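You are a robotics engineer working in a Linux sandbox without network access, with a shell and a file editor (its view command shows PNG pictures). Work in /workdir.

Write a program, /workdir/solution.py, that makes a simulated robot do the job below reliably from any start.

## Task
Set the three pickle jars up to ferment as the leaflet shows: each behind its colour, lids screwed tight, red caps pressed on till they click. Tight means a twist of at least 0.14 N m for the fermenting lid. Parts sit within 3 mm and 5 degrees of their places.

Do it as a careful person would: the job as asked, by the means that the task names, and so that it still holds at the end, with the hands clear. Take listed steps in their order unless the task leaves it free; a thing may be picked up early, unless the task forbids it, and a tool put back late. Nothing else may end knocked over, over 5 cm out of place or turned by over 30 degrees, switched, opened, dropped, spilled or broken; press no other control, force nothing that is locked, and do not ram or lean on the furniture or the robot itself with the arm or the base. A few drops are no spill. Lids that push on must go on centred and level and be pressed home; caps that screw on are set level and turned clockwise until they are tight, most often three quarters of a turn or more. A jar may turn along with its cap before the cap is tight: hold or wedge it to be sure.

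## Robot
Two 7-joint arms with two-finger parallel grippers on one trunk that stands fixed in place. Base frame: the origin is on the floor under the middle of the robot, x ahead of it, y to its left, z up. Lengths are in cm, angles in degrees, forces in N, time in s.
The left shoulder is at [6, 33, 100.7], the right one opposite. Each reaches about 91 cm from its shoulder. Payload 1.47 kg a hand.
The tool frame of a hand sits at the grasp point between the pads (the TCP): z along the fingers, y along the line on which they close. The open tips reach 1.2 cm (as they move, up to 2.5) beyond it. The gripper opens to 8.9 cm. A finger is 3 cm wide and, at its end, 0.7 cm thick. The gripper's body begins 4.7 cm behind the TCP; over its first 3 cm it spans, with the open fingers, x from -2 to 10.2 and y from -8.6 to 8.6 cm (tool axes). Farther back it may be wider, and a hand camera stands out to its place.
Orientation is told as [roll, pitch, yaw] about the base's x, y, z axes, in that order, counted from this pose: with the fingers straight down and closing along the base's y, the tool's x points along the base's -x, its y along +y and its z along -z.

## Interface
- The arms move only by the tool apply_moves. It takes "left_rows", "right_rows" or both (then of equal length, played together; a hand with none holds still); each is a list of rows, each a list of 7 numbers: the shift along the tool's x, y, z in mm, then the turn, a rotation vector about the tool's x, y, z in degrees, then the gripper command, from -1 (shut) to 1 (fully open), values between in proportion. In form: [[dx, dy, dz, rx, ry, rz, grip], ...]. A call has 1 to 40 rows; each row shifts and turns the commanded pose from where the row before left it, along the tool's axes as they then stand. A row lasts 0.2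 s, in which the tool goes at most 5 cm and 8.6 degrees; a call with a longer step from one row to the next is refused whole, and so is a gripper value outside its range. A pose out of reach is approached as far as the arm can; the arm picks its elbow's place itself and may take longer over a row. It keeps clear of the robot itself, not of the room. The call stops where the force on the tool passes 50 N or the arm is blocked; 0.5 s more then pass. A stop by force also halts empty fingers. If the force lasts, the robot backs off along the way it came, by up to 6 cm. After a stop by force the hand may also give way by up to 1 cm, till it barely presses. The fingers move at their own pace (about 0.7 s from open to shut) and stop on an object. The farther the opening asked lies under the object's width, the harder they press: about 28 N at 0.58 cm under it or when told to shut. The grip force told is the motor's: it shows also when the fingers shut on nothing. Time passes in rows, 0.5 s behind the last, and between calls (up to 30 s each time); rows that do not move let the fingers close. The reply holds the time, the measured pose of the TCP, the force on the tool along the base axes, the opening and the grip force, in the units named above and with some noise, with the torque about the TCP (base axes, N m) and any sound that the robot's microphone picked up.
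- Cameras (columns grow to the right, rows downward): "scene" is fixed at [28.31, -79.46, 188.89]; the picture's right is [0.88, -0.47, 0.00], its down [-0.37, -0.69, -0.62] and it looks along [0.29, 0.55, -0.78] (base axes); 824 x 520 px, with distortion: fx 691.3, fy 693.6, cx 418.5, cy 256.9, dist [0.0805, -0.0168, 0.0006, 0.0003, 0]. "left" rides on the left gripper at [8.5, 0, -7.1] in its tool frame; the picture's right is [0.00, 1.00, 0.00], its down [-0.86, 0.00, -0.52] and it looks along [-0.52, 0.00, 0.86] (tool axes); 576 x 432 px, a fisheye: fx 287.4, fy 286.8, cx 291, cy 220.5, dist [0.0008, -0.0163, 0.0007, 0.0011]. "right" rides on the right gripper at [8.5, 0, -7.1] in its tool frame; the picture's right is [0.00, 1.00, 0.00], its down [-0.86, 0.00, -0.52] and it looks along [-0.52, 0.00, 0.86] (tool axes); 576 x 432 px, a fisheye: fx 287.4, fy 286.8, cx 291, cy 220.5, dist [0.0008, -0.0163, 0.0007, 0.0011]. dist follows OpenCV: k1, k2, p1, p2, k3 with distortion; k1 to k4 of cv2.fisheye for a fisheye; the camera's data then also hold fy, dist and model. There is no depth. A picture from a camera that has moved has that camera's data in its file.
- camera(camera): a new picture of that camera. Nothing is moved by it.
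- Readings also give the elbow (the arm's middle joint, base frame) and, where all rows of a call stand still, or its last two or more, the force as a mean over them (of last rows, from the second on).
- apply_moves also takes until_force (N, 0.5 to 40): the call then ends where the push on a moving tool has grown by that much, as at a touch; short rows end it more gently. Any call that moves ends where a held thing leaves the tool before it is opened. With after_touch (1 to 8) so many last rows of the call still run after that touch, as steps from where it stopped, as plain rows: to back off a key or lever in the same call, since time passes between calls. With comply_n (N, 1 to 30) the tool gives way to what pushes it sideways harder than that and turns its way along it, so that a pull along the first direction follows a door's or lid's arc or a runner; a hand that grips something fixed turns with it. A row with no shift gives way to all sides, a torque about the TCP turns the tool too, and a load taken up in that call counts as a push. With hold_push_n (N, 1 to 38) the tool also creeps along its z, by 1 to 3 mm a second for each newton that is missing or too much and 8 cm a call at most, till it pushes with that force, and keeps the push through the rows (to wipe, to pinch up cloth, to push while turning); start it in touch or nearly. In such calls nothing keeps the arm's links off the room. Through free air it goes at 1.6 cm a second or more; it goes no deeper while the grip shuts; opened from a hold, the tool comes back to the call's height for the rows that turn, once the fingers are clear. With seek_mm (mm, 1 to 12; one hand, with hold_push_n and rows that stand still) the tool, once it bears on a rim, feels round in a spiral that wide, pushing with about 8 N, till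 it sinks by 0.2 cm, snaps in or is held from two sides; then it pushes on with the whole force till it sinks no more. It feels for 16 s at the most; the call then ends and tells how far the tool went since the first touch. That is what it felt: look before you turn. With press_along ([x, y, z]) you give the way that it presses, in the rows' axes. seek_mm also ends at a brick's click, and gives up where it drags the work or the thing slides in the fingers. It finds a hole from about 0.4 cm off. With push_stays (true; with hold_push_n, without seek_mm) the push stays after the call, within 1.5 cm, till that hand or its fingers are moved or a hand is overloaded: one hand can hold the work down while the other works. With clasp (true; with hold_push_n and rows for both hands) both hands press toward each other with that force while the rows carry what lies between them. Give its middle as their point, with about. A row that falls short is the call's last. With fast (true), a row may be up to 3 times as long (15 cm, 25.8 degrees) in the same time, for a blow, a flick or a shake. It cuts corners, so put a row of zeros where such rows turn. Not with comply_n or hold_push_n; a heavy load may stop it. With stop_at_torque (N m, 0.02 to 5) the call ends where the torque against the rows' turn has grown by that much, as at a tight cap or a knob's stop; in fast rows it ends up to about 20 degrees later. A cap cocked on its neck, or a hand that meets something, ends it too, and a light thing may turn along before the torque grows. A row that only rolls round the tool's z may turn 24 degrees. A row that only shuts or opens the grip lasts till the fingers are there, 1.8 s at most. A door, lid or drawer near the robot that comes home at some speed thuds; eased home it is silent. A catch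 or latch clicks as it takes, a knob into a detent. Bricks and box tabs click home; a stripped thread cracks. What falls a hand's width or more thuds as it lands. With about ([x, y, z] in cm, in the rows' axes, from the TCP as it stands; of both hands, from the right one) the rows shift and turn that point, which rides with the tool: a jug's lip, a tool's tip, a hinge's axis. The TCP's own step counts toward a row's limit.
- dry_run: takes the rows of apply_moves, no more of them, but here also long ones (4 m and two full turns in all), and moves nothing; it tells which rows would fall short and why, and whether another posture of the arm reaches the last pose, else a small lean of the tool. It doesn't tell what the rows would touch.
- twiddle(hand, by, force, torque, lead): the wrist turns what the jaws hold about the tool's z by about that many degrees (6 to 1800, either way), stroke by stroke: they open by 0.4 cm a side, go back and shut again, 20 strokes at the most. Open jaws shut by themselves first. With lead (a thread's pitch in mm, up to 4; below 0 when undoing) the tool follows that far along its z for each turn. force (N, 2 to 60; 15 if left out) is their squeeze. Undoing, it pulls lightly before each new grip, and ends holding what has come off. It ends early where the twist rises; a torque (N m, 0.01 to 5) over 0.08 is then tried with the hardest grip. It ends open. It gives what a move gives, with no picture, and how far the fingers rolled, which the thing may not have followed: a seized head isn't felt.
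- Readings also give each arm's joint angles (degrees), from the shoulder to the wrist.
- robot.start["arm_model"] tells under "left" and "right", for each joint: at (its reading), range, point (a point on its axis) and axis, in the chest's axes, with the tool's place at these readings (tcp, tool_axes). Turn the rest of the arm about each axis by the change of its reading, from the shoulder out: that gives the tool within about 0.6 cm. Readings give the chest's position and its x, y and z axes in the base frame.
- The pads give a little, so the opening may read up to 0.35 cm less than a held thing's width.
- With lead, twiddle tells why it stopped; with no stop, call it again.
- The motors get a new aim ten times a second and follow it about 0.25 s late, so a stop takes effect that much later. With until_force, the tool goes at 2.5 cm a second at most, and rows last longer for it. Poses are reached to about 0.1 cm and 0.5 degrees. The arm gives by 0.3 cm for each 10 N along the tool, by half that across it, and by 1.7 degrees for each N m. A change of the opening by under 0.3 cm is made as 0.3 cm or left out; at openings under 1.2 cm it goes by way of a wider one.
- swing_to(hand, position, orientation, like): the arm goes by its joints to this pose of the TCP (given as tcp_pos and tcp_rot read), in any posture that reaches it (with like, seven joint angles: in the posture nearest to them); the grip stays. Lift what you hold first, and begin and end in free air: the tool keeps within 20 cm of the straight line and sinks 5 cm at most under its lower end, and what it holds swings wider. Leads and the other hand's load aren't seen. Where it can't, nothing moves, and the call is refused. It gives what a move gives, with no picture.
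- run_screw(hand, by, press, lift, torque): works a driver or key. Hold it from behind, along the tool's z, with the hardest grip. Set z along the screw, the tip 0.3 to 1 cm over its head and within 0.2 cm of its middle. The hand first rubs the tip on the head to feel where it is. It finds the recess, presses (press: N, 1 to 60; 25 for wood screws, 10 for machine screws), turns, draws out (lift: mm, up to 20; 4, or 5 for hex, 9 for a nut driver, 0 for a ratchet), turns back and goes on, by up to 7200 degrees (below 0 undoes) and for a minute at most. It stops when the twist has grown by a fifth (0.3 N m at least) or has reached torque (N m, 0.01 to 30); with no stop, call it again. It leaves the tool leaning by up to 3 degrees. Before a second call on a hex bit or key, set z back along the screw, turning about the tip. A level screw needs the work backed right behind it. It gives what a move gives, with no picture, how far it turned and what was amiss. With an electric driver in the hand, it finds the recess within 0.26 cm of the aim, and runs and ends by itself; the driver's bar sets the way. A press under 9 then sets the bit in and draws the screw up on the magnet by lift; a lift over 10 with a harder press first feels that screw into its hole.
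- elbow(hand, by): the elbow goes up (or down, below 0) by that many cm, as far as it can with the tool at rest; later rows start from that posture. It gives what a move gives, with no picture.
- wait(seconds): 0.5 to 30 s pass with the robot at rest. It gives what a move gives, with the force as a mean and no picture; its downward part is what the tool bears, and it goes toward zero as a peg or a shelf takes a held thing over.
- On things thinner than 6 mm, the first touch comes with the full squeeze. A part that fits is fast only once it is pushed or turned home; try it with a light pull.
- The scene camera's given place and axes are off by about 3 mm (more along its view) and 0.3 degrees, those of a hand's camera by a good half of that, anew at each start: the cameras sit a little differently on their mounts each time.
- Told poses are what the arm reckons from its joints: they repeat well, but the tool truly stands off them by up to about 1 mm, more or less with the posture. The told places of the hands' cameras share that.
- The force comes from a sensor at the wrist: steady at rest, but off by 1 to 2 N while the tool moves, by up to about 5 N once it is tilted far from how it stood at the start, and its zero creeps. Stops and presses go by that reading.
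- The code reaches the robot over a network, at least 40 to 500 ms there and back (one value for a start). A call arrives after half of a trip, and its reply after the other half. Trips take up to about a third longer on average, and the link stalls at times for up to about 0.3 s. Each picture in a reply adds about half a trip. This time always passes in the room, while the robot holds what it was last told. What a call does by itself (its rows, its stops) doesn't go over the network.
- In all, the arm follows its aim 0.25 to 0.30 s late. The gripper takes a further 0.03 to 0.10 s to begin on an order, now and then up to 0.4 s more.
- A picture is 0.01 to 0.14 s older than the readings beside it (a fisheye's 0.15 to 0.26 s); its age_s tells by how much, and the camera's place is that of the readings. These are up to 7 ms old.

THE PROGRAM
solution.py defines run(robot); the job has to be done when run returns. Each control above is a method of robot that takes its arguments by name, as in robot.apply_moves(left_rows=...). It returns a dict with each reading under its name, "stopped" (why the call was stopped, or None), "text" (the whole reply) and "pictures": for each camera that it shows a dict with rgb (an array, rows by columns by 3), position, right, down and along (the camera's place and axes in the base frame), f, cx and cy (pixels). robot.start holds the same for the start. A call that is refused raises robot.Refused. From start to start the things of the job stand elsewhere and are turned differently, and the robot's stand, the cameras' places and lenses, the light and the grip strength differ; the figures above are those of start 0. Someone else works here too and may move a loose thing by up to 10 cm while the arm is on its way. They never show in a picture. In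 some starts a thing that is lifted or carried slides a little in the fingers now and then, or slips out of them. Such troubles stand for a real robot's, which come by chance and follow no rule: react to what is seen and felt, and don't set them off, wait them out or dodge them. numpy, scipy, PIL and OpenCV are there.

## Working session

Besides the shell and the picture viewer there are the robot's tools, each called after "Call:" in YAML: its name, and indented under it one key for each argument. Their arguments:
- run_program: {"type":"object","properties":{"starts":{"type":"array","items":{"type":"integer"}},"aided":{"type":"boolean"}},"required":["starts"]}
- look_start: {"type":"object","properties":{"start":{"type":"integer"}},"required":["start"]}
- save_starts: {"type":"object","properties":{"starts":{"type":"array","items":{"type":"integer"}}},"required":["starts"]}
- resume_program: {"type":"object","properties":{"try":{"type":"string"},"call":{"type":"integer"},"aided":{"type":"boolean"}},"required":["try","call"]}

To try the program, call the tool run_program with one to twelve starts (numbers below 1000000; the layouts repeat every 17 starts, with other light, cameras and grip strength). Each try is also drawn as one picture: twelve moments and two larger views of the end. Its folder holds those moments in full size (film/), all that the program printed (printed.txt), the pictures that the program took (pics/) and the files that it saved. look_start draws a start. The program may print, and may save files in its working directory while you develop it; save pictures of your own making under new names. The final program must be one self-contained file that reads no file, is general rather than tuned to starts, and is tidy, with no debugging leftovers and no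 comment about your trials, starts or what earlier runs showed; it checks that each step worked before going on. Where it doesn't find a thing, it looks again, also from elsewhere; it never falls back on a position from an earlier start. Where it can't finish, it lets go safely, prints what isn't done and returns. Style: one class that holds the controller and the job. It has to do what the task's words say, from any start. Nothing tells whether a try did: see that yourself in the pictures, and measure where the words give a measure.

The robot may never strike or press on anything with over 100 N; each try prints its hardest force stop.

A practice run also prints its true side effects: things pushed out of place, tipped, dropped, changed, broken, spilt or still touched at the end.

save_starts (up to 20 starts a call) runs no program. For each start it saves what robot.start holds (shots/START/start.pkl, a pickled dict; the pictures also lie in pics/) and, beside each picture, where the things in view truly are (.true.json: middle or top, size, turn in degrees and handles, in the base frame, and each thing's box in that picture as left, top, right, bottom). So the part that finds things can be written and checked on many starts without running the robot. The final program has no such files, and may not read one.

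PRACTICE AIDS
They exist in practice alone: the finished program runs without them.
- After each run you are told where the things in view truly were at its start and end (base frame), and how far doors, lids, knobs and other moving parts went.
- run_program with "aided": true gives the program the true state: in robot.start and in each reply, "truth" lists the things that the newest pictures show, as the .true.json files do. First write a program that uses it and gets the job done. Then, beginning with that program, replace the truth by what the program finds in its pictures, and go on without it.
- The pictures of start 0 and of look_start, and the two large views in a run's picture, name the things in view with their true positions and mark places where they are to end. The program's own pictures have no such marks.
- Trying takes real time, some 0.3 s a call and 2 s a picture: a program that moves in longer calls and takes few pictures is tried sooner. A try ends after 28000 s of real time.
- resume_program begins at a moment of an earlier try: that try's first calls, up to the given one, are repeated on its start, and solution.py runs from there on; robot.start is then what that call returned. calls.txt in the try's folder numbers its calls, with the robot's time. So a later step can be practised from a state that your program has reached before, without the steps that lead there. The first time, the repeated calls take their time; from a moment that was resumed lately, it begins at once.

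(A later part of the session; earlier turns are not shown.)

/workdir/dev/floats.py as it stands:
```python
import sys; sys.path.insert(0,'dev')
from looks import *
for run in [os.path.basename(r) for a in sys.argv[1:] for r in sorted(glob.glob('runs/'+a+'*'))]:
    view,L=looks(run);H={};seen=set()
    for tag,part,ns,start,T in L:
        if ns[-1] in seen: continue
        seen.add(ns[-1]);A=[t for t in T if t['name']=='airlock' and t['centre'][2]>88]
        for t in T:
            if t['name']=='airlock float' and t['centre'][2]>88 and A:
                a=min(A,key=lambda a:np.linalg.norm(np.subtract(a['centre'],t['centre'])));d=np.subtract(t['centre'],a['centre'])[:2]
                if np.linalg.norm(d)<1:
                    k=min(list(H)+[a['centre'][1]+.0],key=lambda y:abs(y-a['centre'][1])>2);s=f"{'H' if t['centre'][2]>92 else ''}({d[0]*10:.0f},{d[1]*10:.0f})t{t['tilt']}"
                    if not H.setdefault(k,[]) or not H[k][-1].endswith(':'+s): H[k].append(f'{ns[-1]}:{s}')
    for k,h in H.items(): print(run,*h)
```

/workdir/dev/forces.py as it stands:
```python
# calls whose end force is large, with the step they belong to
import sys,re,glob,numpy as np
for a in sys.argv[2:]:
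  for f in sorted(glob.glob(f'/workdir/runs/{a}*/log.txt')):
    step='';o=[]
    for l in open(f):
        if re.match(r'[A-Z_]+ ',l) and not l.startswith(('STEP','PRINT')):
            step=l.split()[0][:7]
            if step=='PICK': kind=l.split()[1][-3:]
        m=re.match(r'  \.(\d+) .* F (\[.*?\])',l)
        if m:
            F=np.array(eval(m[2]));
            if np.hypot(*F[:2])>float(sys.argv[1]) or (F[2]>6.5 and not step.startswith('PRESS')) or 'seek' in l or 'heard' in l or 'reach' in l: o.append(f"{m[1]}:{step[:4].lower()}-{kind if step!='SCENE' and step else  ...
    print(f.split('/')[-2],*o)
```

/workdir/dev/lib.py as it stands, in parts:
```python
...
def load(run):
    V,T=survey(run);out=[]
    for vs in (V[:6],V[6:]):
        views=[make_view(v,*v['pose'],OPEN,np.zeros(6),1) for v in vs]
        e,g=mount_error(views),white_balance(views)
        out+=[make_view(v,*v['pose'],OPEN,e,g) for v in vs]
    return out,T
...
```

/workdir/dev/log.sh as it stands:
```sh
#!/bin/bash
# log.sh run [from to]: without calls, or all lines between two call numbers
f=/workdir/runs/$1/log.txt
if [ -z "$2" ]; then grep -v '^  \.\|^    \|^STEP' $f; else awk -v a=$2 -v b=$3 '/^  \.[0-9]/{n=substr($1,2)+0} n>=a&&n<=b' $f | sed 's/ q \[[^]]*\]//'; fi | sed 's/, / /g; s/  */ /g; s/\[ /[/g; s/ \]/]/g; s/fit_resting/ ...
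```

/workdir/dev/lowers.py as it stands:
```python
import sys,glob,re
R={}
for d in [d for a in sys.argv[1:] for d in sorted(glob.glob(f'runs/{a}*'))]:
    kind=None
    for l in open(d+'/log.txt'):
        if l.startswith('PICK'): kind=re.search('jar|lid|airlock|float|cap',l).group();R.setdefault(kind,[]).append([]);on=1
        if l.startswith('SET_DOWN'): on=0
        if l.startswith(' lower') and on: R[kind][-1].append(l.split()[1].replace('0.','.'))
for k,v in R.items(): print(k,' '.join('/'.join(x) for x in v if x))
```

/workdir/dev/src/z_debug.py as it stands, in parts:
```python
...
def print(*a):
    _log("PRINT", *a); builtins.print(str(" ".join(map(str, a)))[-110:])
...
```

Call:
run_program:
  starts: [1,7,9,14,10,4]
  aided: true

```text
start 1: the program ran to its end; ended at 1061 s after 508 calls; force stops 0; side effects: none; picture: runs/015_start1/film.png
truly, at the start (base frame, cm): jar stand middle [69.3, 17.7, 75.7], turned -89.0 degrees; red cabbage jar middle [72.5, 36.3, 80.0], turned -91.0 degrees; airlock middle [70.6, -13.9, 76.7], turned 95.0 degrees; airlock float middle [72.8, -27.2, 75.1], turned 170.0 degrees; carrot jar middle [72.7, 54.7, 80.0], turned -91.0 degrees; airlock middle [57.2, -8.8, 78.7], turned 79.0 degrees; airlock float middle [68.0, -10.2, 76.8], turned -100.0 degrees; gherkin jar middle [72.6, 45.5, 80.0], turned -91.0 degrees; airlock middle [86.5, -21.2, 75.7], turned 55.0 degrees; airlock float middle [53.1, -17.3, 75.8], turned -91.0 degrees; fermenting lid middle [60.7, 54.8, 76.3], turned -91.0 degrees; dust cap middle [64.3, -1.5, 75.7], turned -96.0 degrees; fermenting lid middle [60.6, 45.6, 76.3], turned -91.0 degrees; dust cap middle [64.3, -9.1, 75.7], turned -40.0 degrees; fermenting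 lid middle [60.5, 36.4, 76.3], turned -91.0 degrees; dust cap middle [63.9, -23.7, 75.7], turned 106.0 degrees
truly, at the end (base frame, cm): jar stand middle [69.3, 17.7, 75.7], turned -89.0 degrees; red cabbage jar middle [70.3, 25.9, 80.0], turned -92.0 degrees; airlock middle [70.6, 9.5, 89.2], turned -126.0 degrees; airlock float middle [70.6, 9.6, 90.8], turned 14.0 degrees; carrot jar middle [70.5, 17.7, 80.0], turned -92.0 degrees; airlock middle [70.4, 17.7, 89.2], turned 110.0 degrees; airlock float middle [70.4, 17.8, 90.8], turned -89.0 degrees; gherkin jar middle [70.6, 9.5, 80.0], turned -92.0 degrees; airlock middle [70.3, 26.0, 89.2], turned 90.0 degrees; airlock float middle [70.4, 25.8, 90.8], turned -46.0 degrees; fermenting lid middle [70.3, 25.9, 85.0], turned -168.0 degrees; dust cap middle [70.3, 26.0, 93.5], turned -34.0 degrees; fermenting lid middle [70.5, 17.7, 85.0], turned 163.0 degrees; dust cap middle [70.4, 17.7, 93.5], turned -23.0 degrees; fermenting lid middle [70.6, 9.5, 85.0], turned -157.0 degrees; dust cap middle [70.6, 9.5, 93.5], turned 127.0 degrees
All three jars are set up.

start 7: the program ran to its end; ended at 1253 s after 610 calls; force stops 0; side effects: none; picture: runs/015_start7/film.png
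truly, at the start (base frame, cm): jar stand middle [66.9, 12.7, 75.7], turned -92.0 degrees; red cabbage jar middle [71.9, 33.8, 80.0], turned 176.0 degrees; airlock middle [55.1, 6.9, 78.7], turned -65.0 degrees; airlock float middle [67.6, -32.2, 75.8], turned 83.0 degrees; carrot jar middle [73.8, 50.8, 80.0], turned -90.0 degrees; airlock middle [69.6, -4.8, 76.7], turned 79.0 degrees; airlock float middle [68.5, -17.0, 76.8], turned -90.0 degrees; gherkin jar middle [73.8, 41.6, 80.0], turned -90.0 degrees; airlock middle [71.3, -11.4, 76.7], turned -39.0 degrees; airlock float middle [54.6, -21.7, 75.8], turned -79.0 degrees; fermenting lid middle [60.8, 52.6, 76.3], turned -65.0 degrees; dust cap middle [61.0, -9.5, 75.7], turned -90.0 degrees; fermenting lid middle [63.7, 43.3, 76.3], turned -116.0 degrees; dust cap middle [61.0, -17.0, 75.7], turned -90.0 degrees; fermenting lid middle [61.7, 32.4, 76.3], turned -90.0 degrees; dust cap middle [62.7, -23.9, 75.7], turned -90.0 degrees
truly, at the end (base frame, cm): jar stand middle [66.9, 12.7, 75.7], turned -92.0 degrees; red cabbage jar middle [68.4, 20.9, 80.0], turned -94.0 degrees; airlock middle [68.4, 20.9, 89.2], turned -49.0 degrees; airlock float middle [67.8, 4.5, 90.8], turned 110.0 degrees; carrot jar middle [68.1, 12.7, 80.0], turned -94.0 degrees; airlock middle [68.1, 12.7, 89.2], turned 82.0 degrees; airlock float middle [68.0, 12.6, 90.8], turned -80.0 degrees; gherkin jar middle [67.8, 4.5, 80.0], turned -95.0 degrees; airlock middle [67.8, 4.5, 89.2], turned 120.0 degrees; airlock float middle [68.5, 20.9, 90.8], turned -44.0 degrees; fermenting lid middle [68.1, 12.7, 85.0], turned -142.0 degrees; dust cap middle [68.4, 20.9, 93.5], turned -56.0 degrees; fermenting lid middle [68.4,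 20.9, 85.0], turned 166.0 degrees; dust cap middle [68.1, 12.7, 93.5], turned -52.0 degrees; fermenting lid middle [67.8, 4.5, 85.0], turned -153.0 degrees; dust cap middle [67.8, 4.5, 93.5], turned -74.0 degrees
Trouble: the lid is not where it was
Trouble: the float is not where it was
All three jars are set up.

start 9: the program ran to its end; ended at 1322 s after 566 calls; force stops 0; side effects: none; picture: runs/015_start9/film.png
truly, at the start (base frame, cm): jar stand middle [66.8, 7.6, 75.7], turned -90.0 degrees; red cabbage jar middle [76.2, 26.5, 80.0], turned 42.0 degrees; airlock middle [66.5, -37.5, 78.7], turned 30.0 degrees; airlock float middle [52.4, 5.4, 75.8], turned -147.0 degrees; carrot jar middle [73.7, 45.8, 80.0], turned -85.0 degrees; airlock middle [83.4, -34.2, 78.7], turned 16.0 degrees; airlock float middle [68.0, -23.3, 76.8], turned -92.0 degrees; gherkin jar middle [74.5, 36.6, 80.0], turned -85.0 degrees; airlock middle [81.3, -10.2, 78.7], turned 76.0 degrees; airlock float middle [81.9, -27.9, 75.0], turned -90.0 degrees; fermenting lid middle [61.7, 44.8, 76.3], turned -85.0 degrees; dust cap middle [60.7, -15.6, 75.7], turned -92.0 degrees; fermenting lid middle [62.5, 35.6, 76.3], turned -85.0 degrees; dust cap middle [61.6, -21.8, 75.7], turned 85.0 degrees; fermenting lid middle [63.3, 26.5, 76.3], turned -85.0 degrees; dust cap middle [59.2, -35.7, 75.7], turned 112.0 degrees
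truly, at the end (base frame, cm): jar stand middle [66.9, 7.7, 75.7], turned -90.0 degrees; red cabbage jar middle [68.1, 15.9, 80.0], turned -93.0 degrees; airlock middle [68.1, 7.6, 89.2], turned 60.0 degrees; airlock float middle [68.2, 7.7, 90.8], turned -137.0 degrees; carrot jar middle [68.1, 7.6, 80.0], turned -92.0 degrees; airlock middle [68.0, -0.6, 89.2], turned 46.0 degrees; airlock float middle [67.8, -0.4, 90.8], turned -80.0 degrees; gherkin jar middle [68.1, -0.5, 80.0], turned -92.0 degrees; airlock middle [68.0, 15.9, 89.2], turned 61.0 degrees; airlock float middle [68.0, 15.9, 90.8], turned -117.0 degrees; fermenting lid middle [68.1, 7.6, 85.0], turned -163.0 degrees; dust cap middle [68.1, 7.6, 93.5], turned -29.0 degrees; fermenting lid middle [68.1, 15.9, 85.0], turned -118.0 degrees; dust cap middle [68.0, 15.9, 93.5], turned 116.0 degrees; fermenting lid middle [68.1, -0.5, 85.0], turned -103.0 degrees; dust cap middle [68.0, -0.6, 93.5], turned 142.0 degrees
Trouble: the float is not where it was
All three jars are set up.

start 14: the program ran to its end; ended at 1178 s after 584 calls; force stops 0; side effects: none; picture: runs/015_start14/film.png
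truly, at the start (base frame, cm): jar stand middle [69.0, 1.2, 75.7], turned -99.0 degrees; red cabbage jar middle [71.6, 22.2, 80.0], turned 103.0 degrees; airlock middle [64.5, -18.3, 76.7], turned -2.0 degrees; airlock float middle [52.5, -7.1, 75.8], turned 70.0 degrees; carrot jar middle [74.7, 39.1, 80.0], turned -95.0 degrees; airlock middle [84.2, -35.5, 78.7], turned -61.0 degrees; airlock float middle [68.5, -27.0, 76.8], turned -90.0 degrees; gherkin jar middle [73.9, 29.9, 80.0], turned -95.0 degrees; airlock middle [82.9, -19.0, 78.7], turned 71.0 degrees; airlock float middle [70.1, -44.1, 75.8], turned 11.0 degrees; fermenting lid middle [62.7, 40.1, 76.3], turned -95.0 degrees; dust cap middle [61.6, -20.6, 75.7], turned 29.0 degrees; fermenting lid middle [63.1, 30.9, 76.3], turned -168.0 degrees; dust cap middle [61.0, -27.0, 75.7], turned -90.0 degrees; fermenting lid middle [60.0, 20.8, 76.3], turned 103.0 degrees; dust cap middle [61.6, -33.4, 75.7], turned -142.0 degrees
truly, at the end (base frame, cm): jar stand middle [69.0, 1.2, 75.7], turned -99.0 degrees; red cabbage jar middle [71.5, 9.1, 80.0], turned -102.0 degrees; airlock middle [68.9, -7.0, 89.2], turned -1.0 degrees; airlock float middle [71.5, 9.2, 90.8], turned 96.0 degrees; carrot jar middle [70.2, 1.1, 80.0], turned -102.0 degrees; airlock middle [71.5, 9.1, 89.2], turned -32.0 degrees; airlock float middle [68.9, -7.0, 90.8], turned -75.0 degrees; gherkin jar middle [68.9, -7.0, 80.0], turned -101.0 degrees; airlock middle [70.2, 1.1, 89.2], turned 71.0 degrees; airlock float middle [70.2, 1.0, 90.8], turned 54.0 degrees; fermenting lid middle [70.2, 1.1, 85.0], turned -157.0 degrees; dust cap middle [68.9, -7.0, 93.5], turned -18.0 degrees; fermenting lid middle [71.5, 9.1,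 85.0], turned -153.0 degrees; dust cap middle [71.5, 9.1, 93.5], turned -69.0 degrees; fermenting lid middle [68.9, -7.0, 85.0], turned 57.0 degrees; dust cap middle [70.2, 1.1, 93.5], turned -51.0 degrees
Trouble: the float is not where it was
All three jars are set up.

start 10: the program ran to its end; ended at 1060 s after 489 calls; force stops 0; side effects: none; picture: runs/015_start10/film.png
truly, at the start (base frame, cm): jar stand middle [68.5, 2.0, 75.7], turned -90.0 degrees; red cabbage jar middle [75.0, 22.0, 80.0], turned 130.0 degrees; airlock middle [82.5, -2.6, 78.7], turned 92.0 degrees; airlock float middle [51.1, 4.7, 75.8], turned 39.0 degrees; carrot jar middle [75.2, 40.5, 80.0], turned -87.0 degrees; airlock middle [80.4, -8.7, 78.7], turned 54.0 degrees; airlock float middle [67.1, -26.5, 76.8], turned -93.0 degrees; gherkin jar middle [75.7, 31.3, 80.0], turned -87.0 degrees; airlock middle [81.3, -25.8, 78.7], turned 75.0 degrees; airlock float middle [59.0, -13.3, 76.8], turned 20.0 degrees; fermenting lid middle [61.1, 41.0, 76.3], turned 34.0 degrees; dust cap middle [59.9, -18.6, 75.7], turned -93.0 degrees; fermenting lid middle [63.7, 30.7, 76.3], turned -87.0 degrees; dust cap middle [59.6, -26.1, 75.7], turned -93.0 degrees; fermenting lid middle [62.4, 21.2, 76.3], turned 46.0 degrees; dust cap middle [60.4, -44.0, 74.7], turned 33.0 degrees
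truly, at the end (base frame, cm): jar stand middle [68.6, 2.0, 75.7], turned -90.0 degrees; red cabbage jar middle [69.9, 10.2, 80.0], turned -93.0 degrees; airlock middle [69.7, -6.2, 89.2], turned 62.0 degrees; airlock float middle [69.6, 2.1, 90.8], turned 43.0 degrees; carrot jar middle [69.8, 2.0, 80.0], turned -93.0 degrees; airlock middle [69.8, 2.0, 89.2], turned 9.0 degrees; airlock float middle [69.7, -6.2, 90.8], turned -63.0 degrees; gherkin jar middle [69.7, -6.2, 80.0], turned -93.0 degrees; airlock middle [69.9, 10.2, 89.2], turned 105.0 degrees; airlock float middle [69.8, 10.1, 90.8], turned 53.0 degrees; fermenting lid middle [69.8, 2.0, 85.0], turned -44.0 degrees; dust cap middle [69.9, 10.2, 93.5], turned -48.0 degrees; fermenting lid middle [69.9, 10.2, 85.0], turned -168.0 degrees; dust cap middle [69.8, 2.0, 93.5], turned -65.0 degrees; fermenting lid middle [69.7, -6.2, 85.0], turned 14.0 degrees; dust cap middle [69.7, -6.2, 93.5], turned 125.0 degrees
All three jars are set up.

start 4: the program ran to its end; ended at 119 s after 49 calls; force stops 0; side effects: pj lock0 is still touched; picture: runs/015_start4/film.png
truly, at the start (base frame, cm): jar stand middle [68.5, -3.0, 75.7], turned -90.0 degrees; red cabbage jar middle [76.9, 18.2, 80.0], turned -81.0 degrees; airlock middle [79.5, -1.5, 78.7], turned 12.0 degrees; airlock float middle [62.4, -36.7, 76.8], turned -95.0 degrees; carrot jar middle [73.4, 34.7, 80.0], turned 99.0 degrees; airlock middle [55.1, -33.1, 78.7], turned 60.0 degrees; airlock float middle [68.7, -30.8, 76.8], turned -88.0 degrees; gherkin jar middle [75.4, 27.3, 80.0], turned -81.0 degrees; airlock middle [85.9, -29.6, 78.7], turned -164.0 degrees; airlock float middle [52.8, -39.6, 75.8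], turned 137.0 degrees; fermenting lid middle [62.1, 34.5, 76.3], turned -81.0 degrees; dust cap middle [60.9, -23.6, 75.7], turned -88.0 degrees; fermenting lid middle [61.6, 27.1, 76.3], turned 101.0 degrees; dust cap middle [62.3, -30.7, 75.7], turned -13.0 degrees; fermenting lid middle [65.0, 16.3, 76.3], turned -81.0 degrees; dust cap middle [60.3, -42.5, 75.7], turned -118.0 degrees
truly, at the end (base frame, cm): jar stand middle [68.5, -3.0, 75.7], turned -90.0 degrees; red cabbage jar middle [76.9, 18.2, 80.0], turned -81.0 degrees; airlock middle [76.2, -6.5, 81.8], turned 7.0 degrees; airlock float middle [62.4, -36.7, 76.8], turned -95.0 degrees; carrot jar middle [73.4, 34.7, 80.0], turned 99.0 degrees; airlock middle [55.1, -33.1, 78.7], turned 60.0 degrees; airlock float middle [68.7, -30.8, 76.8], turned -88.0 degrees; gherkin jar middle [75.4, 27.3, 80.0], turned -81.0 degrees; airlock middle [85.9, -29.6, 78.7], turned -164.0 degrees; airlock float middle [52.8, -39.6, 75.8], turned 137.0 degrees; fermenting lid middle [62.1, 34.5, 76.3], turned -81.0 degrees; dust cap middle [60.9, -23.6, 75.7], turned -88.0 degrees; fermenting lid middle [61.6, 27.1, 76.3], turned 101.0 degrees; dust cap middle [62.3, -30.7, 75.7], turned -13.0 degrees; fermenting lid middle [65.0, 16.3, 76.3], turned -81.0 degrees; dust cap middle [60.3, -42.5, 75.7], turned -118.0 degrees
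Trouble: the left hand fell short of its goal
Trouble: the left hand fell short of its goal
Trouble: the left hand fell short of its goal
Trouble: the left hand fell short of its goal
Trouble: the left hand fell short of its goal
float at green not in place, cap at purple not in place, cap at orange not in place, cap at green not in place
```

```bash
cd /workdir && W=260 dev/log.sh 015_start4 | tail -50
```

```text
SCENE [4 7 9 11 13 15 19 21 23 25 27 29] {'purple': 0 'orange': 0 'green': 0} 
PICK airlock [79.49 -1.39 78.59] left lean 68 cost .2
 fr #32 airlock [79.55 -1.51 78.63] sc .62 ERR [.05 -.01 -.07] tyaw 12.0 moved [.05 -.11 .04]
 fr #34 airlock [79.52 -1.51 78.76] sc .68 ERR [.02 -.01 .06] tyaw 12.0 moved [-.03 -. .12]
SET_DOWN [68. -22. 74.89]
PRINT Trouble: the left hand fell short of its goal
SET_DOWN [68. -22. 74.89]
PRINT Trouble: the left hand fell short of its goal
SET_DOWN [68. -22. 74.89]
PRINT Trouble: the left hand fell short of its goal
SET_DOWN [68. -22. 74.89]
PRINT Trouble: the left hand fell short of its goal
SET_DOWN [68. -22. 74.89]
PRINT Trouble: the left hand fell short of its goal
PRINT Not done: jar at purple not in place jar at orange not in place jar at green not in place lid at purple not in place lid at orange not in place lid at green not in place airlock at purple not in place airlock at orange not in place airlock at green not i
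END cpu 28.901969799
```

View /workdir/runs/015_start4/film.png

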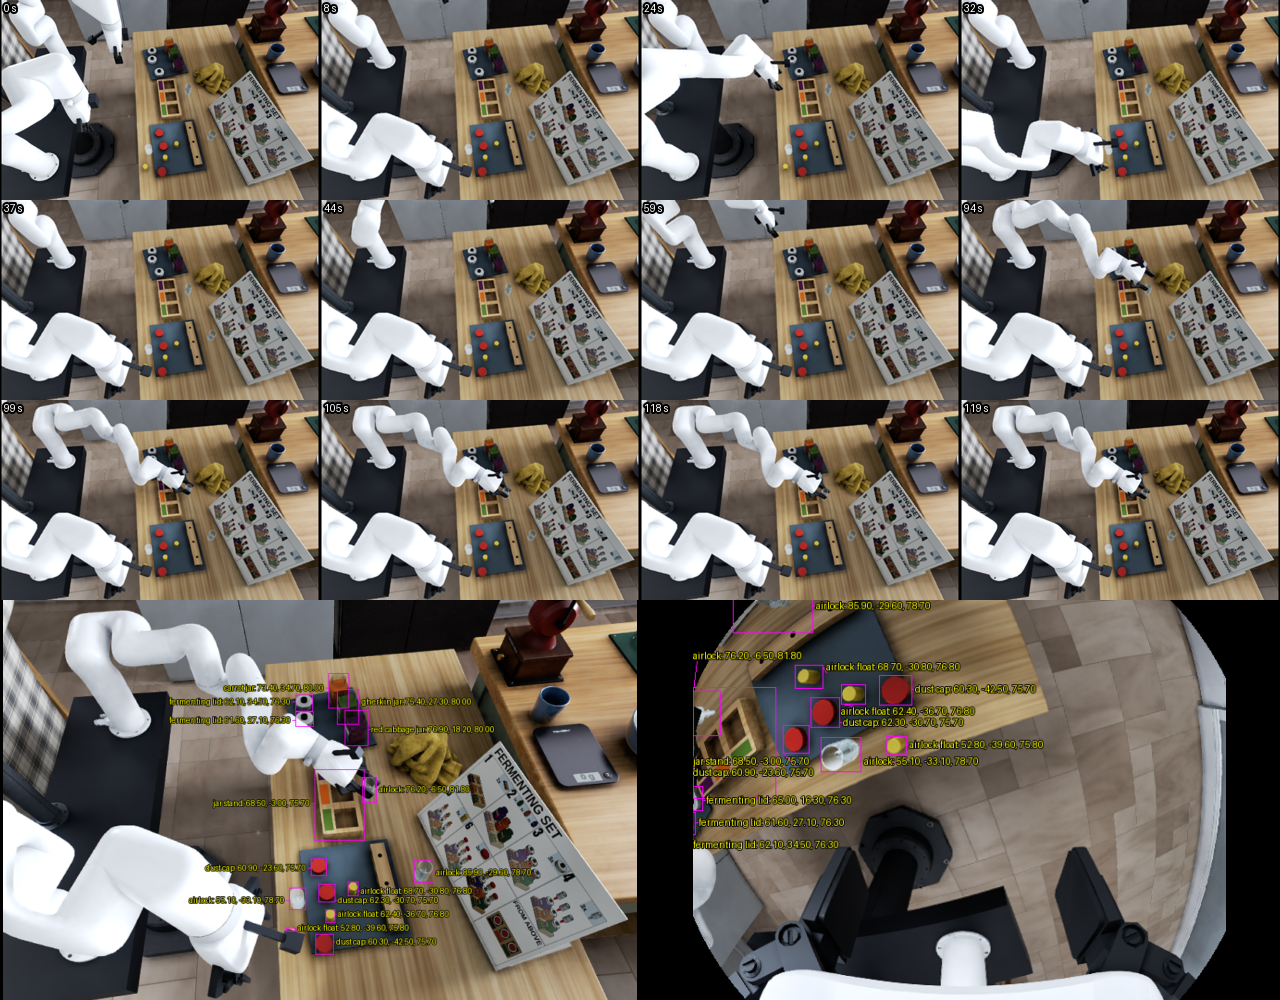

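```bash
cd /workdir && grep -n -A40 "^PICK" runs/015_start4/log.txt | cut -c1-330 | head -40; tail -12 runs/015_start4/calls.txt | cut -c1-300
```

```text
40:PICK airlock [79.49 -1.39 78.59] left lean 68  cost 0.2
41-  .30 t94 ap l29 [79.05 -1.17 87.47] [-0.4, 67.8, 149.7] F [-1.4, -0.7, 0.6] T [0.07, -0.05, 0.19] w 8.89 q [176, -73, -120, 79, 28, -33, -79]  
42-  .31 t95 ap l1 [79.04 -1.18 87.48] [-0.4, 67.8, 149.7] F [-1.3, -0.7, 0.4] T [0.06, -0.06, 0.18] w 4.29 q [176, -73, -120, 79, 28, -33, -79]  
43- fit_resting #32 airlock [79.55 -1.51 78.63] sc 0.62 tilt 0.0 ERR [ 0.05 -0.01 -0.07] ttilt 0 tyaw 12.0 moved [ 0.05 -0.11  0.04]
44-  .33 t99 ap l13 until=6 [79.05 -1.32 81.67] [-0.4, 67.8, 149.7] F [-1.4, -0.3, 0.4] T [0.04, -0.07, 0.15] w 4.29 q [176, -84, -116, 76, 19, -34, -81]  
45- fit_resting #34 airlock [79.52 -1.51 78.76] sc 0.68 tilt 0.0 ERR [ 0.02 -0.01  0.06] ttilt 0 tyaw 12.0 moved [-0.03 -0.    0.12]
46-  .35 t101 ap l1 [79.05 -1.32 81.69] [-0.4, 67.8, 149.7] F [-1.3, -0.4, 0.6] T [0.05, -0.05, 0.14] w 3.28 q [176, -84, -116, 76, 19, -34, -81]  
47-SET_DOWN [ 68.   -22.    74.89]
48-  .36 t103 ap l18 [76.89 -5.04 84.24] [-0.3, 67.8, 146.9] F [-1.6, -1.0, -0.1] T [0.06, -0.1, 0.22] w 3.28 q [175, -92, -95, 74, 28, -40, -110]  {'left hand out of reach, approached as far as the a': 'row 6 (row 6: joint 1 at its end (1 is at the shoulder); short by 0.4 '}
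49-  .37 t104 ap l21 [76.7  -5.17 84.27] [-0.5, 67.9, 146.5] F [-1.4, -0.5, 0.2] T [0.05, -0.09, 0.17] w 3.28 q [175, -92, -95, 75, 28, -40, -109]  {'left hand out of reach, approached as far as the a': 'row 1 (row 1: joint 1 at its end (1 is at the shoulder); short by 0.8 '}
50-PRINT Trouble: the left hand fell short of its goal
51-  .38 t105 ap l1 [76.71 -5.15 84.26] [-0.5, 67.9, 146.5] F [-1.3, -0.4, 0.3] T [0.05, -0.07, 0.15] w 3.28 q [175, -92, -95, 75, 28, -40, -109]  
52-SET_DOWN [ 68.   -22.    74.89]
53-  .39 t107 ap l14 [76.57 -5.38 84.37] [-0.5, 67.9, 146.5] F [-1.3, -0.7, 0.4] T [0.08, -0.05, 0.18] w 3.28 q [176, -92, -95, 75, 28, -40, -109]  {'left hand out of reach, approached as far as the a': 'row 3 (row 3: joint 1 at its end (1 is at the shoulder); short by 1.1 '}
54-  .40 t108 ap l20 [76.47 -5.47 84.37] [-0.5, 67.9, 146.0] F [-1.4, -0.6, 0.5] T [0.08, -0.04, 0.17] w 3.28 q [175, -92, -95, 75, 28, -40, -110]  {'left hand out of reach, approached as far as the a': 'row 1 (row 1: joint 1 at its end (1 is at the shoulder); short by 0.8 '}
55-PRINT Trouble: the left hand fell short of its goal
56-  .41 t108 ap l1 [76.46 -5.48 84.36] [-0.5, 67.9, 146.0] F [-1.4, -0.4, 0.5] T [0.06, -0.05, 0.15] w 3.28 q [175, -92, -95, 75, 28, -40, -110]  
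57-SET_DOWN [ 68.   -22.    74.89]
58-  .42 t110 ap l14 [76.36 -5.59 84.56] [-0.5, 67.9, 146.0] F [-1.2, -0.5, 0.2] T [0.06, -0.07, 0.16] w 3.28 q [175, -92, -95, 75, 28, -40, -109]  {'left hand out of reach, approached as far as the a': 'row 3 (row 3: joint 1 at its end (1 is at the shoulder); short by 1.1 '}
59-  .43 t111 ap l20 [76.22 -5.8  84.55] [-0.5, 67.9, 146.0] F [-1.4, -0.4, 0.6] T [0.07, -0.03, 0.15] w 3.28 q [176, -92, -95, 75, 28, -40, -109]  {'left hand out of reach, approached as far as the a': 'row 1 (row 1: joint 1 at its end (1 is at the shoulder); short by 0.8 '}
60-PRINT Trouble: the left hand fell short of its goal
61-  .44 t112 ap l1 [76.22 -5.8  84.54] [-0.5, 67.9, 146.0] F [-1.2, -0.6, 0.4] T [0.07, -0.05, 0.16] w 3.28 q [176, -92, -95, 75, 28, -40, -109]  
62-SET_DOWN [ 68.   -22.    74.89]
63-  .45 t114 ap l14 [76.12 -5.86 84.63] [-0.6, 67.9, 145.5] F [-1.1, -0.6, 0.3] T [0.06, -0.05, 0.15] w 3.28 q [175, -91, -95, 76, 28, -40, -110]  {'left hand out of reach, approached as far as the a': 'row 3 (row 3: joint 1 at its end (1 is at the shoulder); short by 1.1 '}
64-  .46 t115 ap l20 [75.95 -5.97 84.68] [-0.5, 67.9, 145.5] F [-1.2, -1.0, 0.4] T [0.09, -0.06, 0.21] w 3.28 q [175, -92, -95, 76, 28, -40, -109]  {'left hand out of reach, approached as far as the a': 'row 1 (row 1: joint 1 at its end (1 is at the shoulder); short by 0.8 '}
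65-PRINT Trouble: the left hand fell short of its goal
66-  .47 t116 ap l1 [75.96 -5.96 84.67] [-0.5, 67.9, 145.5] F [-1.3, -0.9, 0.4] T [0.09, -0.06, 0.22] w 3.28 q [175, -92, -95, 76, 28, -40, -109]  
67-SET_DOWN [ 68.   -22.    74.89]
68-  .48 t118 ap l14 [75.85 -6.2  84.78] [-0.5, 67.9, 145.5] F [-1.3, -0.5, 0.3] T [0.05, -0.06, 0.14] w 3.28 q [176, -91, -95, 76, 28, -40, -109]  {'left hand out of reach, approached as far as the a': 'row 3 (row 3: joint 1 at its end (1 is at the shoulder); short by 1.1 '}
69-  .49 t119 ap l19 [75.75 -6.24 84.72] [-0.5, 67.9, 145.0] F [-1.3, -0.4, 0.4] T [0.06, -0.05, 0.13] w 3.28 q [175, -91, -95, 76, 28, -40, -110]  {'left hand out of reach, approached as far as the a': 'row 1 (row 1: joint 1 at its end (1 is at the shoulder); short by 0.8 '}
70-PRINT Trouble: the left hand fell short of its goal
71-PRINT Not done: jar at purple not in place, jar at orange not in place, jar at green not in place, lid at purple not in place, lid at orange not in place, lid at green not in place, airlock at purple not in place, airlock at orange not in place, airlock at green not in place, float at purple not in place, float at orange not 
72-END cpu 28.901969799
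38 104.8 s apply_moves
39 106.8 s apply_moves
40 107.7 s apply_moves
41 108.5 s apply_moves
42 110.4 s apply_moves
43 111.3 s apply_moves
44 112.2 s apply_moves
45 114.1 s apply_moves
46 115.0 s apply_moves
47 115.9 s apply_moves
48 117.8 s apply_moves
49 118.7 s apply_moves
```

```bash
cd /workdir && python3 - <<'E'
import glob,re,pickle,numpy as np
s=pickle.load(open('shots/0/start.pkl','rb'))
for h in ('left','right'):
    m=s['arm_model'][h]; print(h, {k:(v if k!='joints' else None) for k,v in m.items()} if isinstance(m,dict) else m)
    if isinstance(m,dict) and 'joints' in m:
        for j in m['joints']: print(j)
for f in sorted(glob.glob('runs/01[45]*/log.txt')):
    Q={'l':[],'r':[]}
    for l in open(f):
        m=re.match(r'\s+\.\d+ t\d+ \w\w ([lr]).* q (\[.*?\])',l)
        if m: Q[m[1]].append(eval(m[2]))
    print(f[5:-8],*[f"{h} min{np.min(q,0)} max{np.max(q,0)}" for h,q in Q.items()])
E
grep -E "^\s+\.[0-9]+ " runs/015_start4/log.txt | head -22 | sed -E 's/F \[.*w / /' | cut -c1-200
```

```text
left {'at': [40.37, -11.84, -13.14, 115.77, -2.9, 75.73, -151.94], 'range': [[-175.0, 175.0], [-116.0, 118.0], [-175.0, 175.0], [-3.0, 181.0], [-175.0, 175.0], [-95.0, 178.0], [-175.0, 175.0]], 'point': [[6.0, 33.0, 0.0], [6.0, 33.0, 0.0], [1.42, 36.89, 28.68], [6.0, 34.56, 29.73], [37.12, 18.32, 28.82], [37.12, 18.32, 28.82], [43.84, 14.74, 19.13]], 'axis': [[0.0, 0.0, -1.0], [0.6477, 0.7619, 0.0], [0.1563, -0.1329, -0.9787], [0.4612, 0.8861, -0.0467], [-0.8545, 0.4577, 0.2455], [0.4727, 0.8812, 0.0023], [-0.0019, -0.0016, 1.0]], 'slides': [False, False, False, False, False, False, False], 'tcp': [43.87, 14.76, 4.15], 'tool_axes': [[-1.0, 0.0026, -0.0019], [0.0026, 1.0, 0.0016], [0.0019, 0.0016, -1.0]]}
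right {'at': [75.87, -30.63, -62.53, 124.23, -28.22, 73.17, -154.19], 'range': [[-175.0, 175.0], [-116.0, 118.0], [-175.0, 175.0], [-3.0, 181.0], [-175.0, 175.0], [-95.0, 178.0], [-175.0, 175.0]], 'point': [[6.0, -33.0, 0.0], [6.0, -33.0, 0.0], [2.36, -47.48, 25.21], [7.38, -46.59, 26.45], [40.26, -34.74, 23.06], [40.26, -34.74, 23.06], [47.1, -31.43, 13.36]], 'axis': [[0.0, 0.0, 1.0], [-0.9698, 0.2441, 0.0], [-0.1244, -0.4941, 0.8605], [-0.261, 0.853, 0.452], [0.8614, 0.4171, -0.2898], [-0.436, 0.9, -0.0006], [0.0, -0.0007, -1.0]], 'slides': [False, False, False, False, False, False, False], 'tcp': [47.1, -31.44, -1.62], 'tool_axes': [[-1.0, -0.0006, 0.0], [-0.0006, 1.0, -0.0007], [0.0, -0.0007, -1.0]]}
014_start0 l min[ -7 -18 -63  52 -22   6 -87] max[ 67  69   6 141  55  76  75] r min[ -70  -21  -28   46  -64  -76 -104] max[ 48  56  54 141  18  81  90]
014_start1 l min[  -8  -34 -129   44  -36  -38 -124] max[ 98  68  28 158  48  93  99] r min[-20 -33 -28  54 -24  15 -86] max[ 44  63  53 157  13  66  70]
014_start11 l min[  -5  -19  -62   56  -22   18 -116] max[ 63  61  10 141  45  84 101] r min[ -39  -16  -28   52  -88    8 -116] max[ 64  69  46 141  16  78 126]
014_start14 l min[  -8  -34  -83   42  -43    3 -116] max[ 65  67  29 158  48  87 107] r min[ -19  -33  -36   53 -110    8 -113] max[ 59  55  53 157   8  78 144]
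014_start15 l min[-151  -21  -63   54  -22  -59 -120] max[ 69  63 138 141  52  82  99] r min[-148  -17  -28   47  -46  -53  -94] max[ 39 104 136 146   3  78  87]
014_start2 l min[  -6  -22  -62   51  -22   23 -116] max[ 64  59   7 141  48  81 102] r min[-19 -46 -88  24 -45 -17 -78] max[ 85  94  32 141  23  82 103]
014_start3 l min[  -5  -18  -63   45  -22   21 -116] max[ 55  65   7 141  46  84 106] r min[ -39  -17 -152   53  -40  -10  -72] max[129  93  39 141  10  73 107]
014_start5 l min[  -6  -89 -130   40  -94    3 -133] max[176  58   6 141  17  95 140] r min[-38 -18 -35  53 -43 -10  -6] max[ 51  48  34 141   5  66  70]
014_start6 l min[  -5  -20  -65   40  -22    2 -121] max[ 61  73  12 141  47  92  99] r min[ -59  -18  -28   50 -102   -2  -91] max[ 47  77  59 142  12  78 115]
014_start7 l min[ -17  -29  -62   52  -22    1 -101] max[ 44  58  40 162  21  80 114] r min[ -53  -28  -30   54 -115  -61  -65] max[ 63  61  67 160   9  69 145]
014_start8 l min[  -7  -37  -71   44  -36  -73 -120] max[ 85  65  10 141  48  82  98] r min[-45 -40 -60  54 -42  -1 -22] max[ 75  70  41 141   7  78 122]
014_start9 l min[  -5  -20  -64   49  -23   21 -114] max[ 55  60  13 141  38  79 106] r min[-19 -17 -29  54 -25   5 -64] max[ 33  62  47 141   2  66  53]
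015_start1 l min[-152  -32  -63   44 -168  -82  -90] max[ 66  67 102 152  45  85 176] r min[ -40  -26  -53   51 -169  -75  -34] max[ 66  68  38 141  17  70 172]
015_start10 l min[ -43  -16  -64   40  -40  -34 -113] max[100  68  52 141 144  88 124] r min[ -53  -16  -28   47  -53  -41 -113] max[ 49 107  99 140   9  81  74]
015_start14 l min[ -40  -23  -63   44  -29  -33 -119] max[ 95  68  41 141 146  86 120] r min[ -31  -17  -28   54  -55  -71 -113] max[ 40  75  50 141  12  76  87]
015_start4 l min[  -6  -92 -120   68  -23  -40 -110] max[176  40 -13 141  28  65  41] r min[-19 -16 -28  54 -24  27  -6] max[ 33  48   5 140   0  66  53]
015_start7 l min[ -77  -34  -62   46 -152  -37  -90] max[ 60  67  70 158  46  84 148] r min[ -47  -33  -45   53 -135  -60  -66] max[ 54  62  53 156   8  76 146]
015_start9 l min[ -53  -19  -64   48 -145  -35 -159] max[ 89  65  60 149 174  84 138] r min[-120  -17  -89   53  -61  -47 -161] max[ 92  94 120 140 170  78  63]
  .1 t4 sw l0 [ 48.    48.   105.99] [0.0, 10.0, -159.9]  8.89 q [1, -15, -18, 120, -6, 65, 5]  
  .2 t8 sw r0 [ 48.05 -48.02 105.98] [-0.2, 10.1, 159.8]  8.89 q [-18, -14, -1, 120, 0, 65, 1]  
  .3 t12 ap r18 [ 76.36 -39.92  96.33] [0.2, 20.0, -179.7]  8.89 q [-10, 33, 5, 78, -1, 49, -6]  
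  .5 t16 ap r13 [ 76.3  -21.93  96.22] [0.2, 19.9, -179.7]  8.89 q [7, 35, 4, 76, -7, 50, 13]  
  .6 t17 ap r2 [ 76.38 -21.93  96.44] [0.2, 19.9, -179.7]  8.89 q [7, 35, 4, 76, -7, 50, 13]  
  .8 t20 ap r13 [75.41 -4.03 96.49] [-0.2, 20.0, 180.0]  8.89 q [24, 48, 3, 54, -12, 61, 29]  
  .10 t24 ap r15 [53.32 -3.95 96.  ] [0.0, 25.1, 179.7]  8.89 q [33, 4, 2, 120, -24, 37, 53]  
  .12 t28 ap r13 [ 53.2  -21.92  96.01] [-0.1, 25.0, 180.0]  8.89 q [24, -11, -9, 138, -16, 29, 27]  
  .14 t32 ap r13 [ 53.28 -39.98  96.03] [-0.2, 24.9, 180.0]  8.89 q [19, -14, -28, 140, -5, 27, -6]  
  .16 t36 ap r13 [ 47.95 -48.01 106.02] [-0.3, 9.9, 159.8]  8.89 q [10, -16, -27, 119, -8, 66, 7]  
  .17 t37 sw r0 [ 47.99 -48.01 105.99] [0.2, 10.0, 159.9]  8.89 q [-19, -14, 0, 120, 0, 65, 1]  
  .18 t44 ap l29 [76.41 49.95 96.41] [0.3, 19.8, -179.9]  8.89 q [-6, 39, -13, 70, 17, 54, -23]  
  .20 t48 ap l13 [76.38 31.94 96.47] [0.3, 19.8, -179.9]  8.89 q [11, 33, -14, 79, 10, 49, -4]  
  .22 t51 ap l13 [76.34 13.9  96.45] [-0.2, 19.9, 179.9]  8.89 q [27, 40, -16, 68, 6, 54, 14]  
  .24 t55 ap l15 [53.23 13.93 95.98] [0.0, 25.0, 179.7]  8.89 q [43, -5, -18, 132, -23, 32, 41]  
  .26 t59 ap l13 [53.27 32.02 96.01] [-0.1, 25.1, 179.7]  8.89 q [37, -16, -36, 141, -21, 28, 16]  
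  .28 t63 ap l13 [53.28 49.99 95.96] [-0.1, 25.0, 179.9]  8.89 q [42, -15, -63, 135, -8, 29, -16]  
  .30 t94 ap l29 [79.05 -1.17 87.47] [-0.4, 67.8, 149.7]  8.89 q [176, -73, -120, 79, 28, -33, -79]  
  .31 t95 ap l1 [79.04 -1.18 87.48] [-0.4, 67.8, 149.7]  4.29 q [176, -73, -120, 79, 28, -33, -79]  
  .33 t99 ap l13 until=6 [79.05 -1.32 81.67] [-0.4, 67.8, 149.7]  4.29 q [176, -84, -116, 76, 19, -34, -81]  
  .35 t101 ap l1 [79.05 -1.32 81.69] [-0.4, 67.8, 149.7]  3.28 q [176, -84, -116, 76, 19, -34, -81]  
  .36 t103 ap l18 [76.89 -5.04 84.24] [-0.3, 67.8, 146.9]  6: joint 1 at its end (1 is at the shoulder); short by 0.4 '}
```

```bash
cd /workdir && grep -c "out of reach" runs/015*/log.txt; grep -h "PICK airlock" runs/015*/log.txt | cut -c1-100; python3 dev/lowers.py 015; python3 dev/forces.py 5 015 | cut -c1-220 | head -30; python3 dev/floats.py 015
```

```text
runs/015_start1/log.txt:0
runs/015_start10/log.txt:0
runs/015_start14/log.txt:0
runs/015_start4/log.txt:10
runs/015_start7/log.txt:0
runs/015_start9/log.txt:0
PICK airlock [57.33 -8.69 78.76] left lean 8  cost 0.0
PICK airlock [ 86.62 -21.16  75.68] right lean 126  cost 13.2
PICK airlock [58.06  8.09 75.72] left lean 82  cost 1.1
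PICK airlock [ 70.76 -13.89  76.71] right lean 62  cost 14.7
PICK airlock [57.99 13.99 75.72] left lean 72  cost 2.0
PICK airlock [ 81.4  -25.72  78.74] right lean 68  cost 0.2
PICK airlock [80.51 -8.62 78.75] right lean 68  cost 4.0
PICK airlock [82.6  -2.53 78.73] right lean 68  cost 4.8
PICK airlock [ 84.27 -35.42  78.7 ] right lean 68  cost 0.2
PICK airlock [ 82.97 -18.92  78.72] right lean 68  cost 0.4
PICK airlock [ 64.64 -18.24  76.62] right lean 102  cost 6.7
PICK airlock [79.49 -1.39 78.59] left lean 68  cost 0.2
PICK airlock [55.14  6.88 78.8 ] left lean 8  cost 0.0
PICK airlock [ 71.38 -11.26  76.65] right lean 82  cost 7.3
PICK airlock [69.65 -4.71 76.71] right lean 92  cost 5.2
PICK airlock [55.98  5.82 75.77] right lean 72  cost 1.4
PICK airlock [ 66.46 -37.52  78.79] right lean 68  cost 0.2
PICK airlock [ 81.3  -10.22  78.64] right lean 68  cost 0.2
PICK airlock [ 83.42 -34.24  78.8 ] right lean 68  cost 0.2
jar .44 .53 .44 .50 .50 .47 .44 .47 .44 .40 .63 .43 2.52/.53 .48 .40
lid .51 .51 .46 1.43/.42 .48 .54 .43 .44 .44 .45 .42 .40 .40 .41 1.22/.42
airlock .50 .47 .47 .47 .49 .45 .40 .41 2.24/2.24/1.82/.72 .44 .41 .46 .58 .56 .53
float -.04 .03 .01 .01 .01 .03 -.10 -.06 -.00 -.02 .02 .09 -.07 -.06 -.02
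cap .64 .68 1.68/1.67/1.46/1.46/.56 .70 .67 .68 .66 .66 1.76/1.76/1.58/1.58/1.59/1.59/1.60/1.54/1.54/1.55/1.52/1.36/1.53/1.52/1.58/1.58/1.53/1.52/1.50/1.50/1.55/1.54/1.54/1.54/.49 .62 .47 .60 .68 .73 1.80/.83
015_start1 432:pres-cap[-2,0,24]snap 458:pres-cap[0,0,19]snap 499:pres-cap[-1,0,12]snap
015_start10 287:pres-ock[-2,-5,8] 294:pick-ock[-2,-5,2] 295:pick-ock[-2,-5,2] 297:pick-ock[-2,-5,2] 299:pick-ock[-2,-5,2] 300:pick-ock[-2,-5,2] 309:pres-ock[-3,-5,8] 310:pres-ock[-2,-5,10] 315:pick-ock[-2,-5,2] 316:pick-
015_start14 432:pres-cap[-2,0,24]snap 459:pres-cap[-2,0,19]snap 574:pres-cap[-2,1,17]snap
015_start4 36:set_-ock[-2,-1,0]REACH 37:set_-ock[-1,0,0]REACH 39:set_-ock[-1,-1,0]REACH 40:set_-ock[-1,-1,0]REACH 42:set_-ock[-1,0,0]REACH 43:set_-ock[-1,0,1]REACH 45:set_-ock[-1,-1,0]REACH 46:set_-ock[-1,-1,0]REACH 48:s
015_start7 553:pres-cap[-2,0,23]snap 577:pres-cap[-2,1,25]snap 601:pres-cap[-2,-1,14]snap
015_start9 484:pres-cap[-2,-1,17]snap 533:pres-cap[0,0,24]snap 557:pres-cap[0,-1,11]snap
015_start1 367:H(1,0)t0 373:(0,0)t0 436:(1,-2)t0
015_start1 383:H(-1,0)t0 388:(-1,0)t0 462:(0,1)t0
015_start1 400:H(1,2)t1 406:(1,1)t0 503:(0,1)t0
015_start10 346:H(0,0)t0 351:(0,0)t0
015_start10 365:H(0,0)t0 370:(0,0)t0 412:(-1,0)t0 432:(-1,-1)t0
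015_start10 380:H(0,0)t0 385:(-1,1)t0 483:(-2,1)t0
015_start14 324:H(-1,0)t0 329:(0,0)t0
015_start14 339:H(1,0)t1 346:(0,-1)t0
015_start14 400:H(0,0)t0 409:(0,1)t0 436:(0,0)t0 536:(-1,1)t0 578:(0,1)t0
015_start7 406:H(0,0)t0 415:(0,0)t0 557:(1,0)t0
015_start7 509:H(-1,0)t0 514:(0,0)t0
015_start7 524:H(0,-1)t0 529:(-1,-1)t0
015_start9 409:H(0,-1)t0 418:(-2,1)t4 488:(-2,2)t4
015_start9 428:H(-1,-1)t0 435:(0,1)t0 521:(1,1)t0
015_start9 458:H(0,2)t2 464:(-1,1)t0 521:(-2,1)t0 561:(0,0)t0
```

```bash
cd /workdir && for r in 1 10 14 7 9; do echo $r $(grep -c "^ lower" runs/015_start$r/log.txt); done; W=200 dev/log.sh 015_start14 | awk '/PICK cap/{c++} c>=3' | cut -c1-200 | head -70
```

```text
1 21
10 16
14 42
7 16
9 19
PICK cap [61.12 -26.88 75.86] right lean 32 cost 3.2
 fr #466 cap [61.06 -26.99 75.86] sc .87 ERR [.06 .01 .16] tyaw -90.0 moved [-.06 -.11 -.]
 fr #468 cap [61.05 -26.99 75.86] sc .88 ERR [.05 .01 .16] tyaw -90.0 moved [-.01 -.01 .]
LINE_UP purple
 fh #472 cap [68.73 7.37 99.6] sc .75 tilt .1 ERR [.03 .07 .1] tyaw -60.0 slid [. . .] .0
 fw #472 airlock [71.82 8.81 89.13] sc .38 ERR [.32 -.39 -.07] tyaw -31.0 moved [.14 -.4 -.01]
 fh #474 cap [71.89 8.68 95.64] sc .75 tilt .1 ERR [-.01 -.02 .14] tyaw -60.0 slid [. . .] .0
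 fw #474 airlock [71.82 8.81 89.13] sc .38 ERR [.32 -.39 -.07] tyaw -31.0 moved [.14 -.4 -.01]
 lower 1.76 foot [71.85 8.84 94.]
 lower 1.76 foot [71.86 8.87 94.]
LINE_UP purple
 fh #484 cap [68.57 7.39 99.3] sc .71 tilt 7.0 ERR [-.03 -.01 -.2] tyaw -60.0 slid [-.3 . .14] -7.1
 fw #484 airlock [71.8 8.83 89.13] sc .31 ERR [.3 -.37 -.07] tyaw -31.0 moved [.13 -.37 -.01]
 fh #486 cap [71.76 8.81 95.66] sc .70 tilt 6.9 ERR [-.04 .01 -.04] ttilt 6 tyaw -60.0 slid [-.14 . .12] -.0
 fw #486 airlock [71.8 8.83 89.13] sc .32 ERR [.3 -.37 -.07] tyaw -31.0 moved [.13 -.37 -.01]
 lower 1.58 foot [71.8 8.83 93.83]
 lower 1.58 foot [71.82 8.86 93.83]
 lower 1.59 foot [72.02 8.99 93.84]
 lower 1.59 foot [72.04 9. 93.83]
 lower 1.60 foot [71.64 8.72 93.85]
 lower 1.54 foot [71.65 8.7 93.78]
 lower 1.54 foot [71.92 8.63 93.78]
 lower 1.55 foot [71.92 8.63 93.79]
 lower 1.52 foot [71.63 9.04 93.76]
 lower 1.36 foot [71.66 9.03 93.6]
 lower 1.53 foot [72.23 9.03 93.77]
 lower 1.52 foot [72.28 9.08 93.76]
 lower 1.58 foot [71.4 8.56 93.83]
 lower 1.58 foot [71.37 8.58 93.82]
LINE_UP purple
 fh #536 cap [68.57 7.45 99.49] sc .71 tilt 7.6 ERR [-.03 -.05 -.21] ttilt 2 tyaw -60.0 slid [-.26 . .12] -7.6
 fw #536 airlock [71.78 8.89 89.13] sc .36 ERR [.28 -.31 -.07] tyaw -30.0 moved [.1 -.32 -.01]
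 fh #538 cap [71.67 8.82 95.64] sc .56 tilt 7.2 ERR [.07 .02 -.16] ttilt 6 tyaw -68.0 slid [-.12 . .07] -.0
 fw #538 airlock [71.78 8.89 89.13] sc .37 ERR [.28 -.31 -.07] tyaw -30.0 moved [.1 -.32 -.01]
 lower 1.53 foot [71.75 8.92 93.77]
 lower 1.52 foot [71.73 8.96 93.77]
 lower 1.50 foot [71.97 9.09 93.75]
 lower 1.50 foot [71.95 9.13 93.75]
 lower 1.55 foot [71.61 8.77 93.8]
 lower 1.54 foot [71.61 8.81 93.78]
 lower 1.54 foot [71.9 8.74 93.79]
 lower 1.54 foot [71.92 8.77 93.79]
 lower .49 foot [71.72 9.13 92.74]
PRESS ('right' 26)
 fw #578 cap [71.52 9.12 93.39] sc .75 ERR [.02 .02 -.11] tyaw -69.0 moved [-.15 -.09 -.]
 fw #581 cap [71.61 9.24 93.39] sc .82 ERR [.11 .14 -.11] tyaw -69.0 moved [-.06 .03 -.]
 fw #581 cap [70.28 1.12 93.39] sc .84 ERR [.08 .02 -.11] tyaw -51.0 moved [-.07 . -.]
 fw #581 cap [68.93 -6.99 93.39] sc .69 ERR [.03 .01 -.11] tyaw -18.0 moved [-.1 -.02 -.01]
PRINT All three jars are set up.
END cpu 71.898471202
```

```bash
cd /workdir && cat dev/looks.py | head -60; python3 dev/looks.py 130 4 2 014_start14 1 >/dev/null 2>&1; python3 dev/looks.py 150 4 2 015_start14 472 474
```

```text
# looks.py size zoom cols run n1 n2 ... : overlays of the fits made on pictures n
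import sys; sys.path.insert(0,'dev')
from lib import *
def looks(run):
    shots,L=pickle.load(open(f'runs/{run}/looks.pkl','rb'))
    files=sorted([f for f in glob.glob(f'runs/{run}/pics/*.png') if '/000_' not in f],key=lambda f:int(os.path.basename(f).split('_')[0]))
    calls=[int(l.split()[0]) for l in open(f'runs/{run}/calls.txt') if l.split()[-1]=='camera']
    def view(n):
        pic,*a=shots[n];f=files[pic['k']-max(s[0]['k'] for s in shots.values())-1] if 'k' in pic else files[calls.index(n)]
        assert pic['hand'] in f
        pic=dict(pic,rgb=cv2.imread(f)[...,::-1]);v=make_view(pic,*a);v.n=n;return v
    return view,L
if __name__=='__main__':
    ims=[];size,zoom,cols=int(sys.argv[1]),float(sys.argv[2]),int(sys.argv[3]);name=None
    for a in sys.argv[4:]:
        if '_' in a: view,L=looks(a);continue
        if not a.isdigit(): name=None if a=='rgb' else a;continue
        n=int(a);v=view(n)
        best={}
        for l in L:
            if l[2][-1]==n and (l[0] not in best or l[1].score>best[l[0]].score): best[l[0]]=l[1]
        P=list(best.values())
        im=draw(v,P,at=None if P else v.p+v.R@[0,0,3],size=size,zoom=zoom,name=name);cv2.putText(im,a,(4,16),0,.6,(255,255,0),2);ims.append(im)
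    cv2.imwrite('dev/a.png',tile(ims,cols))
```

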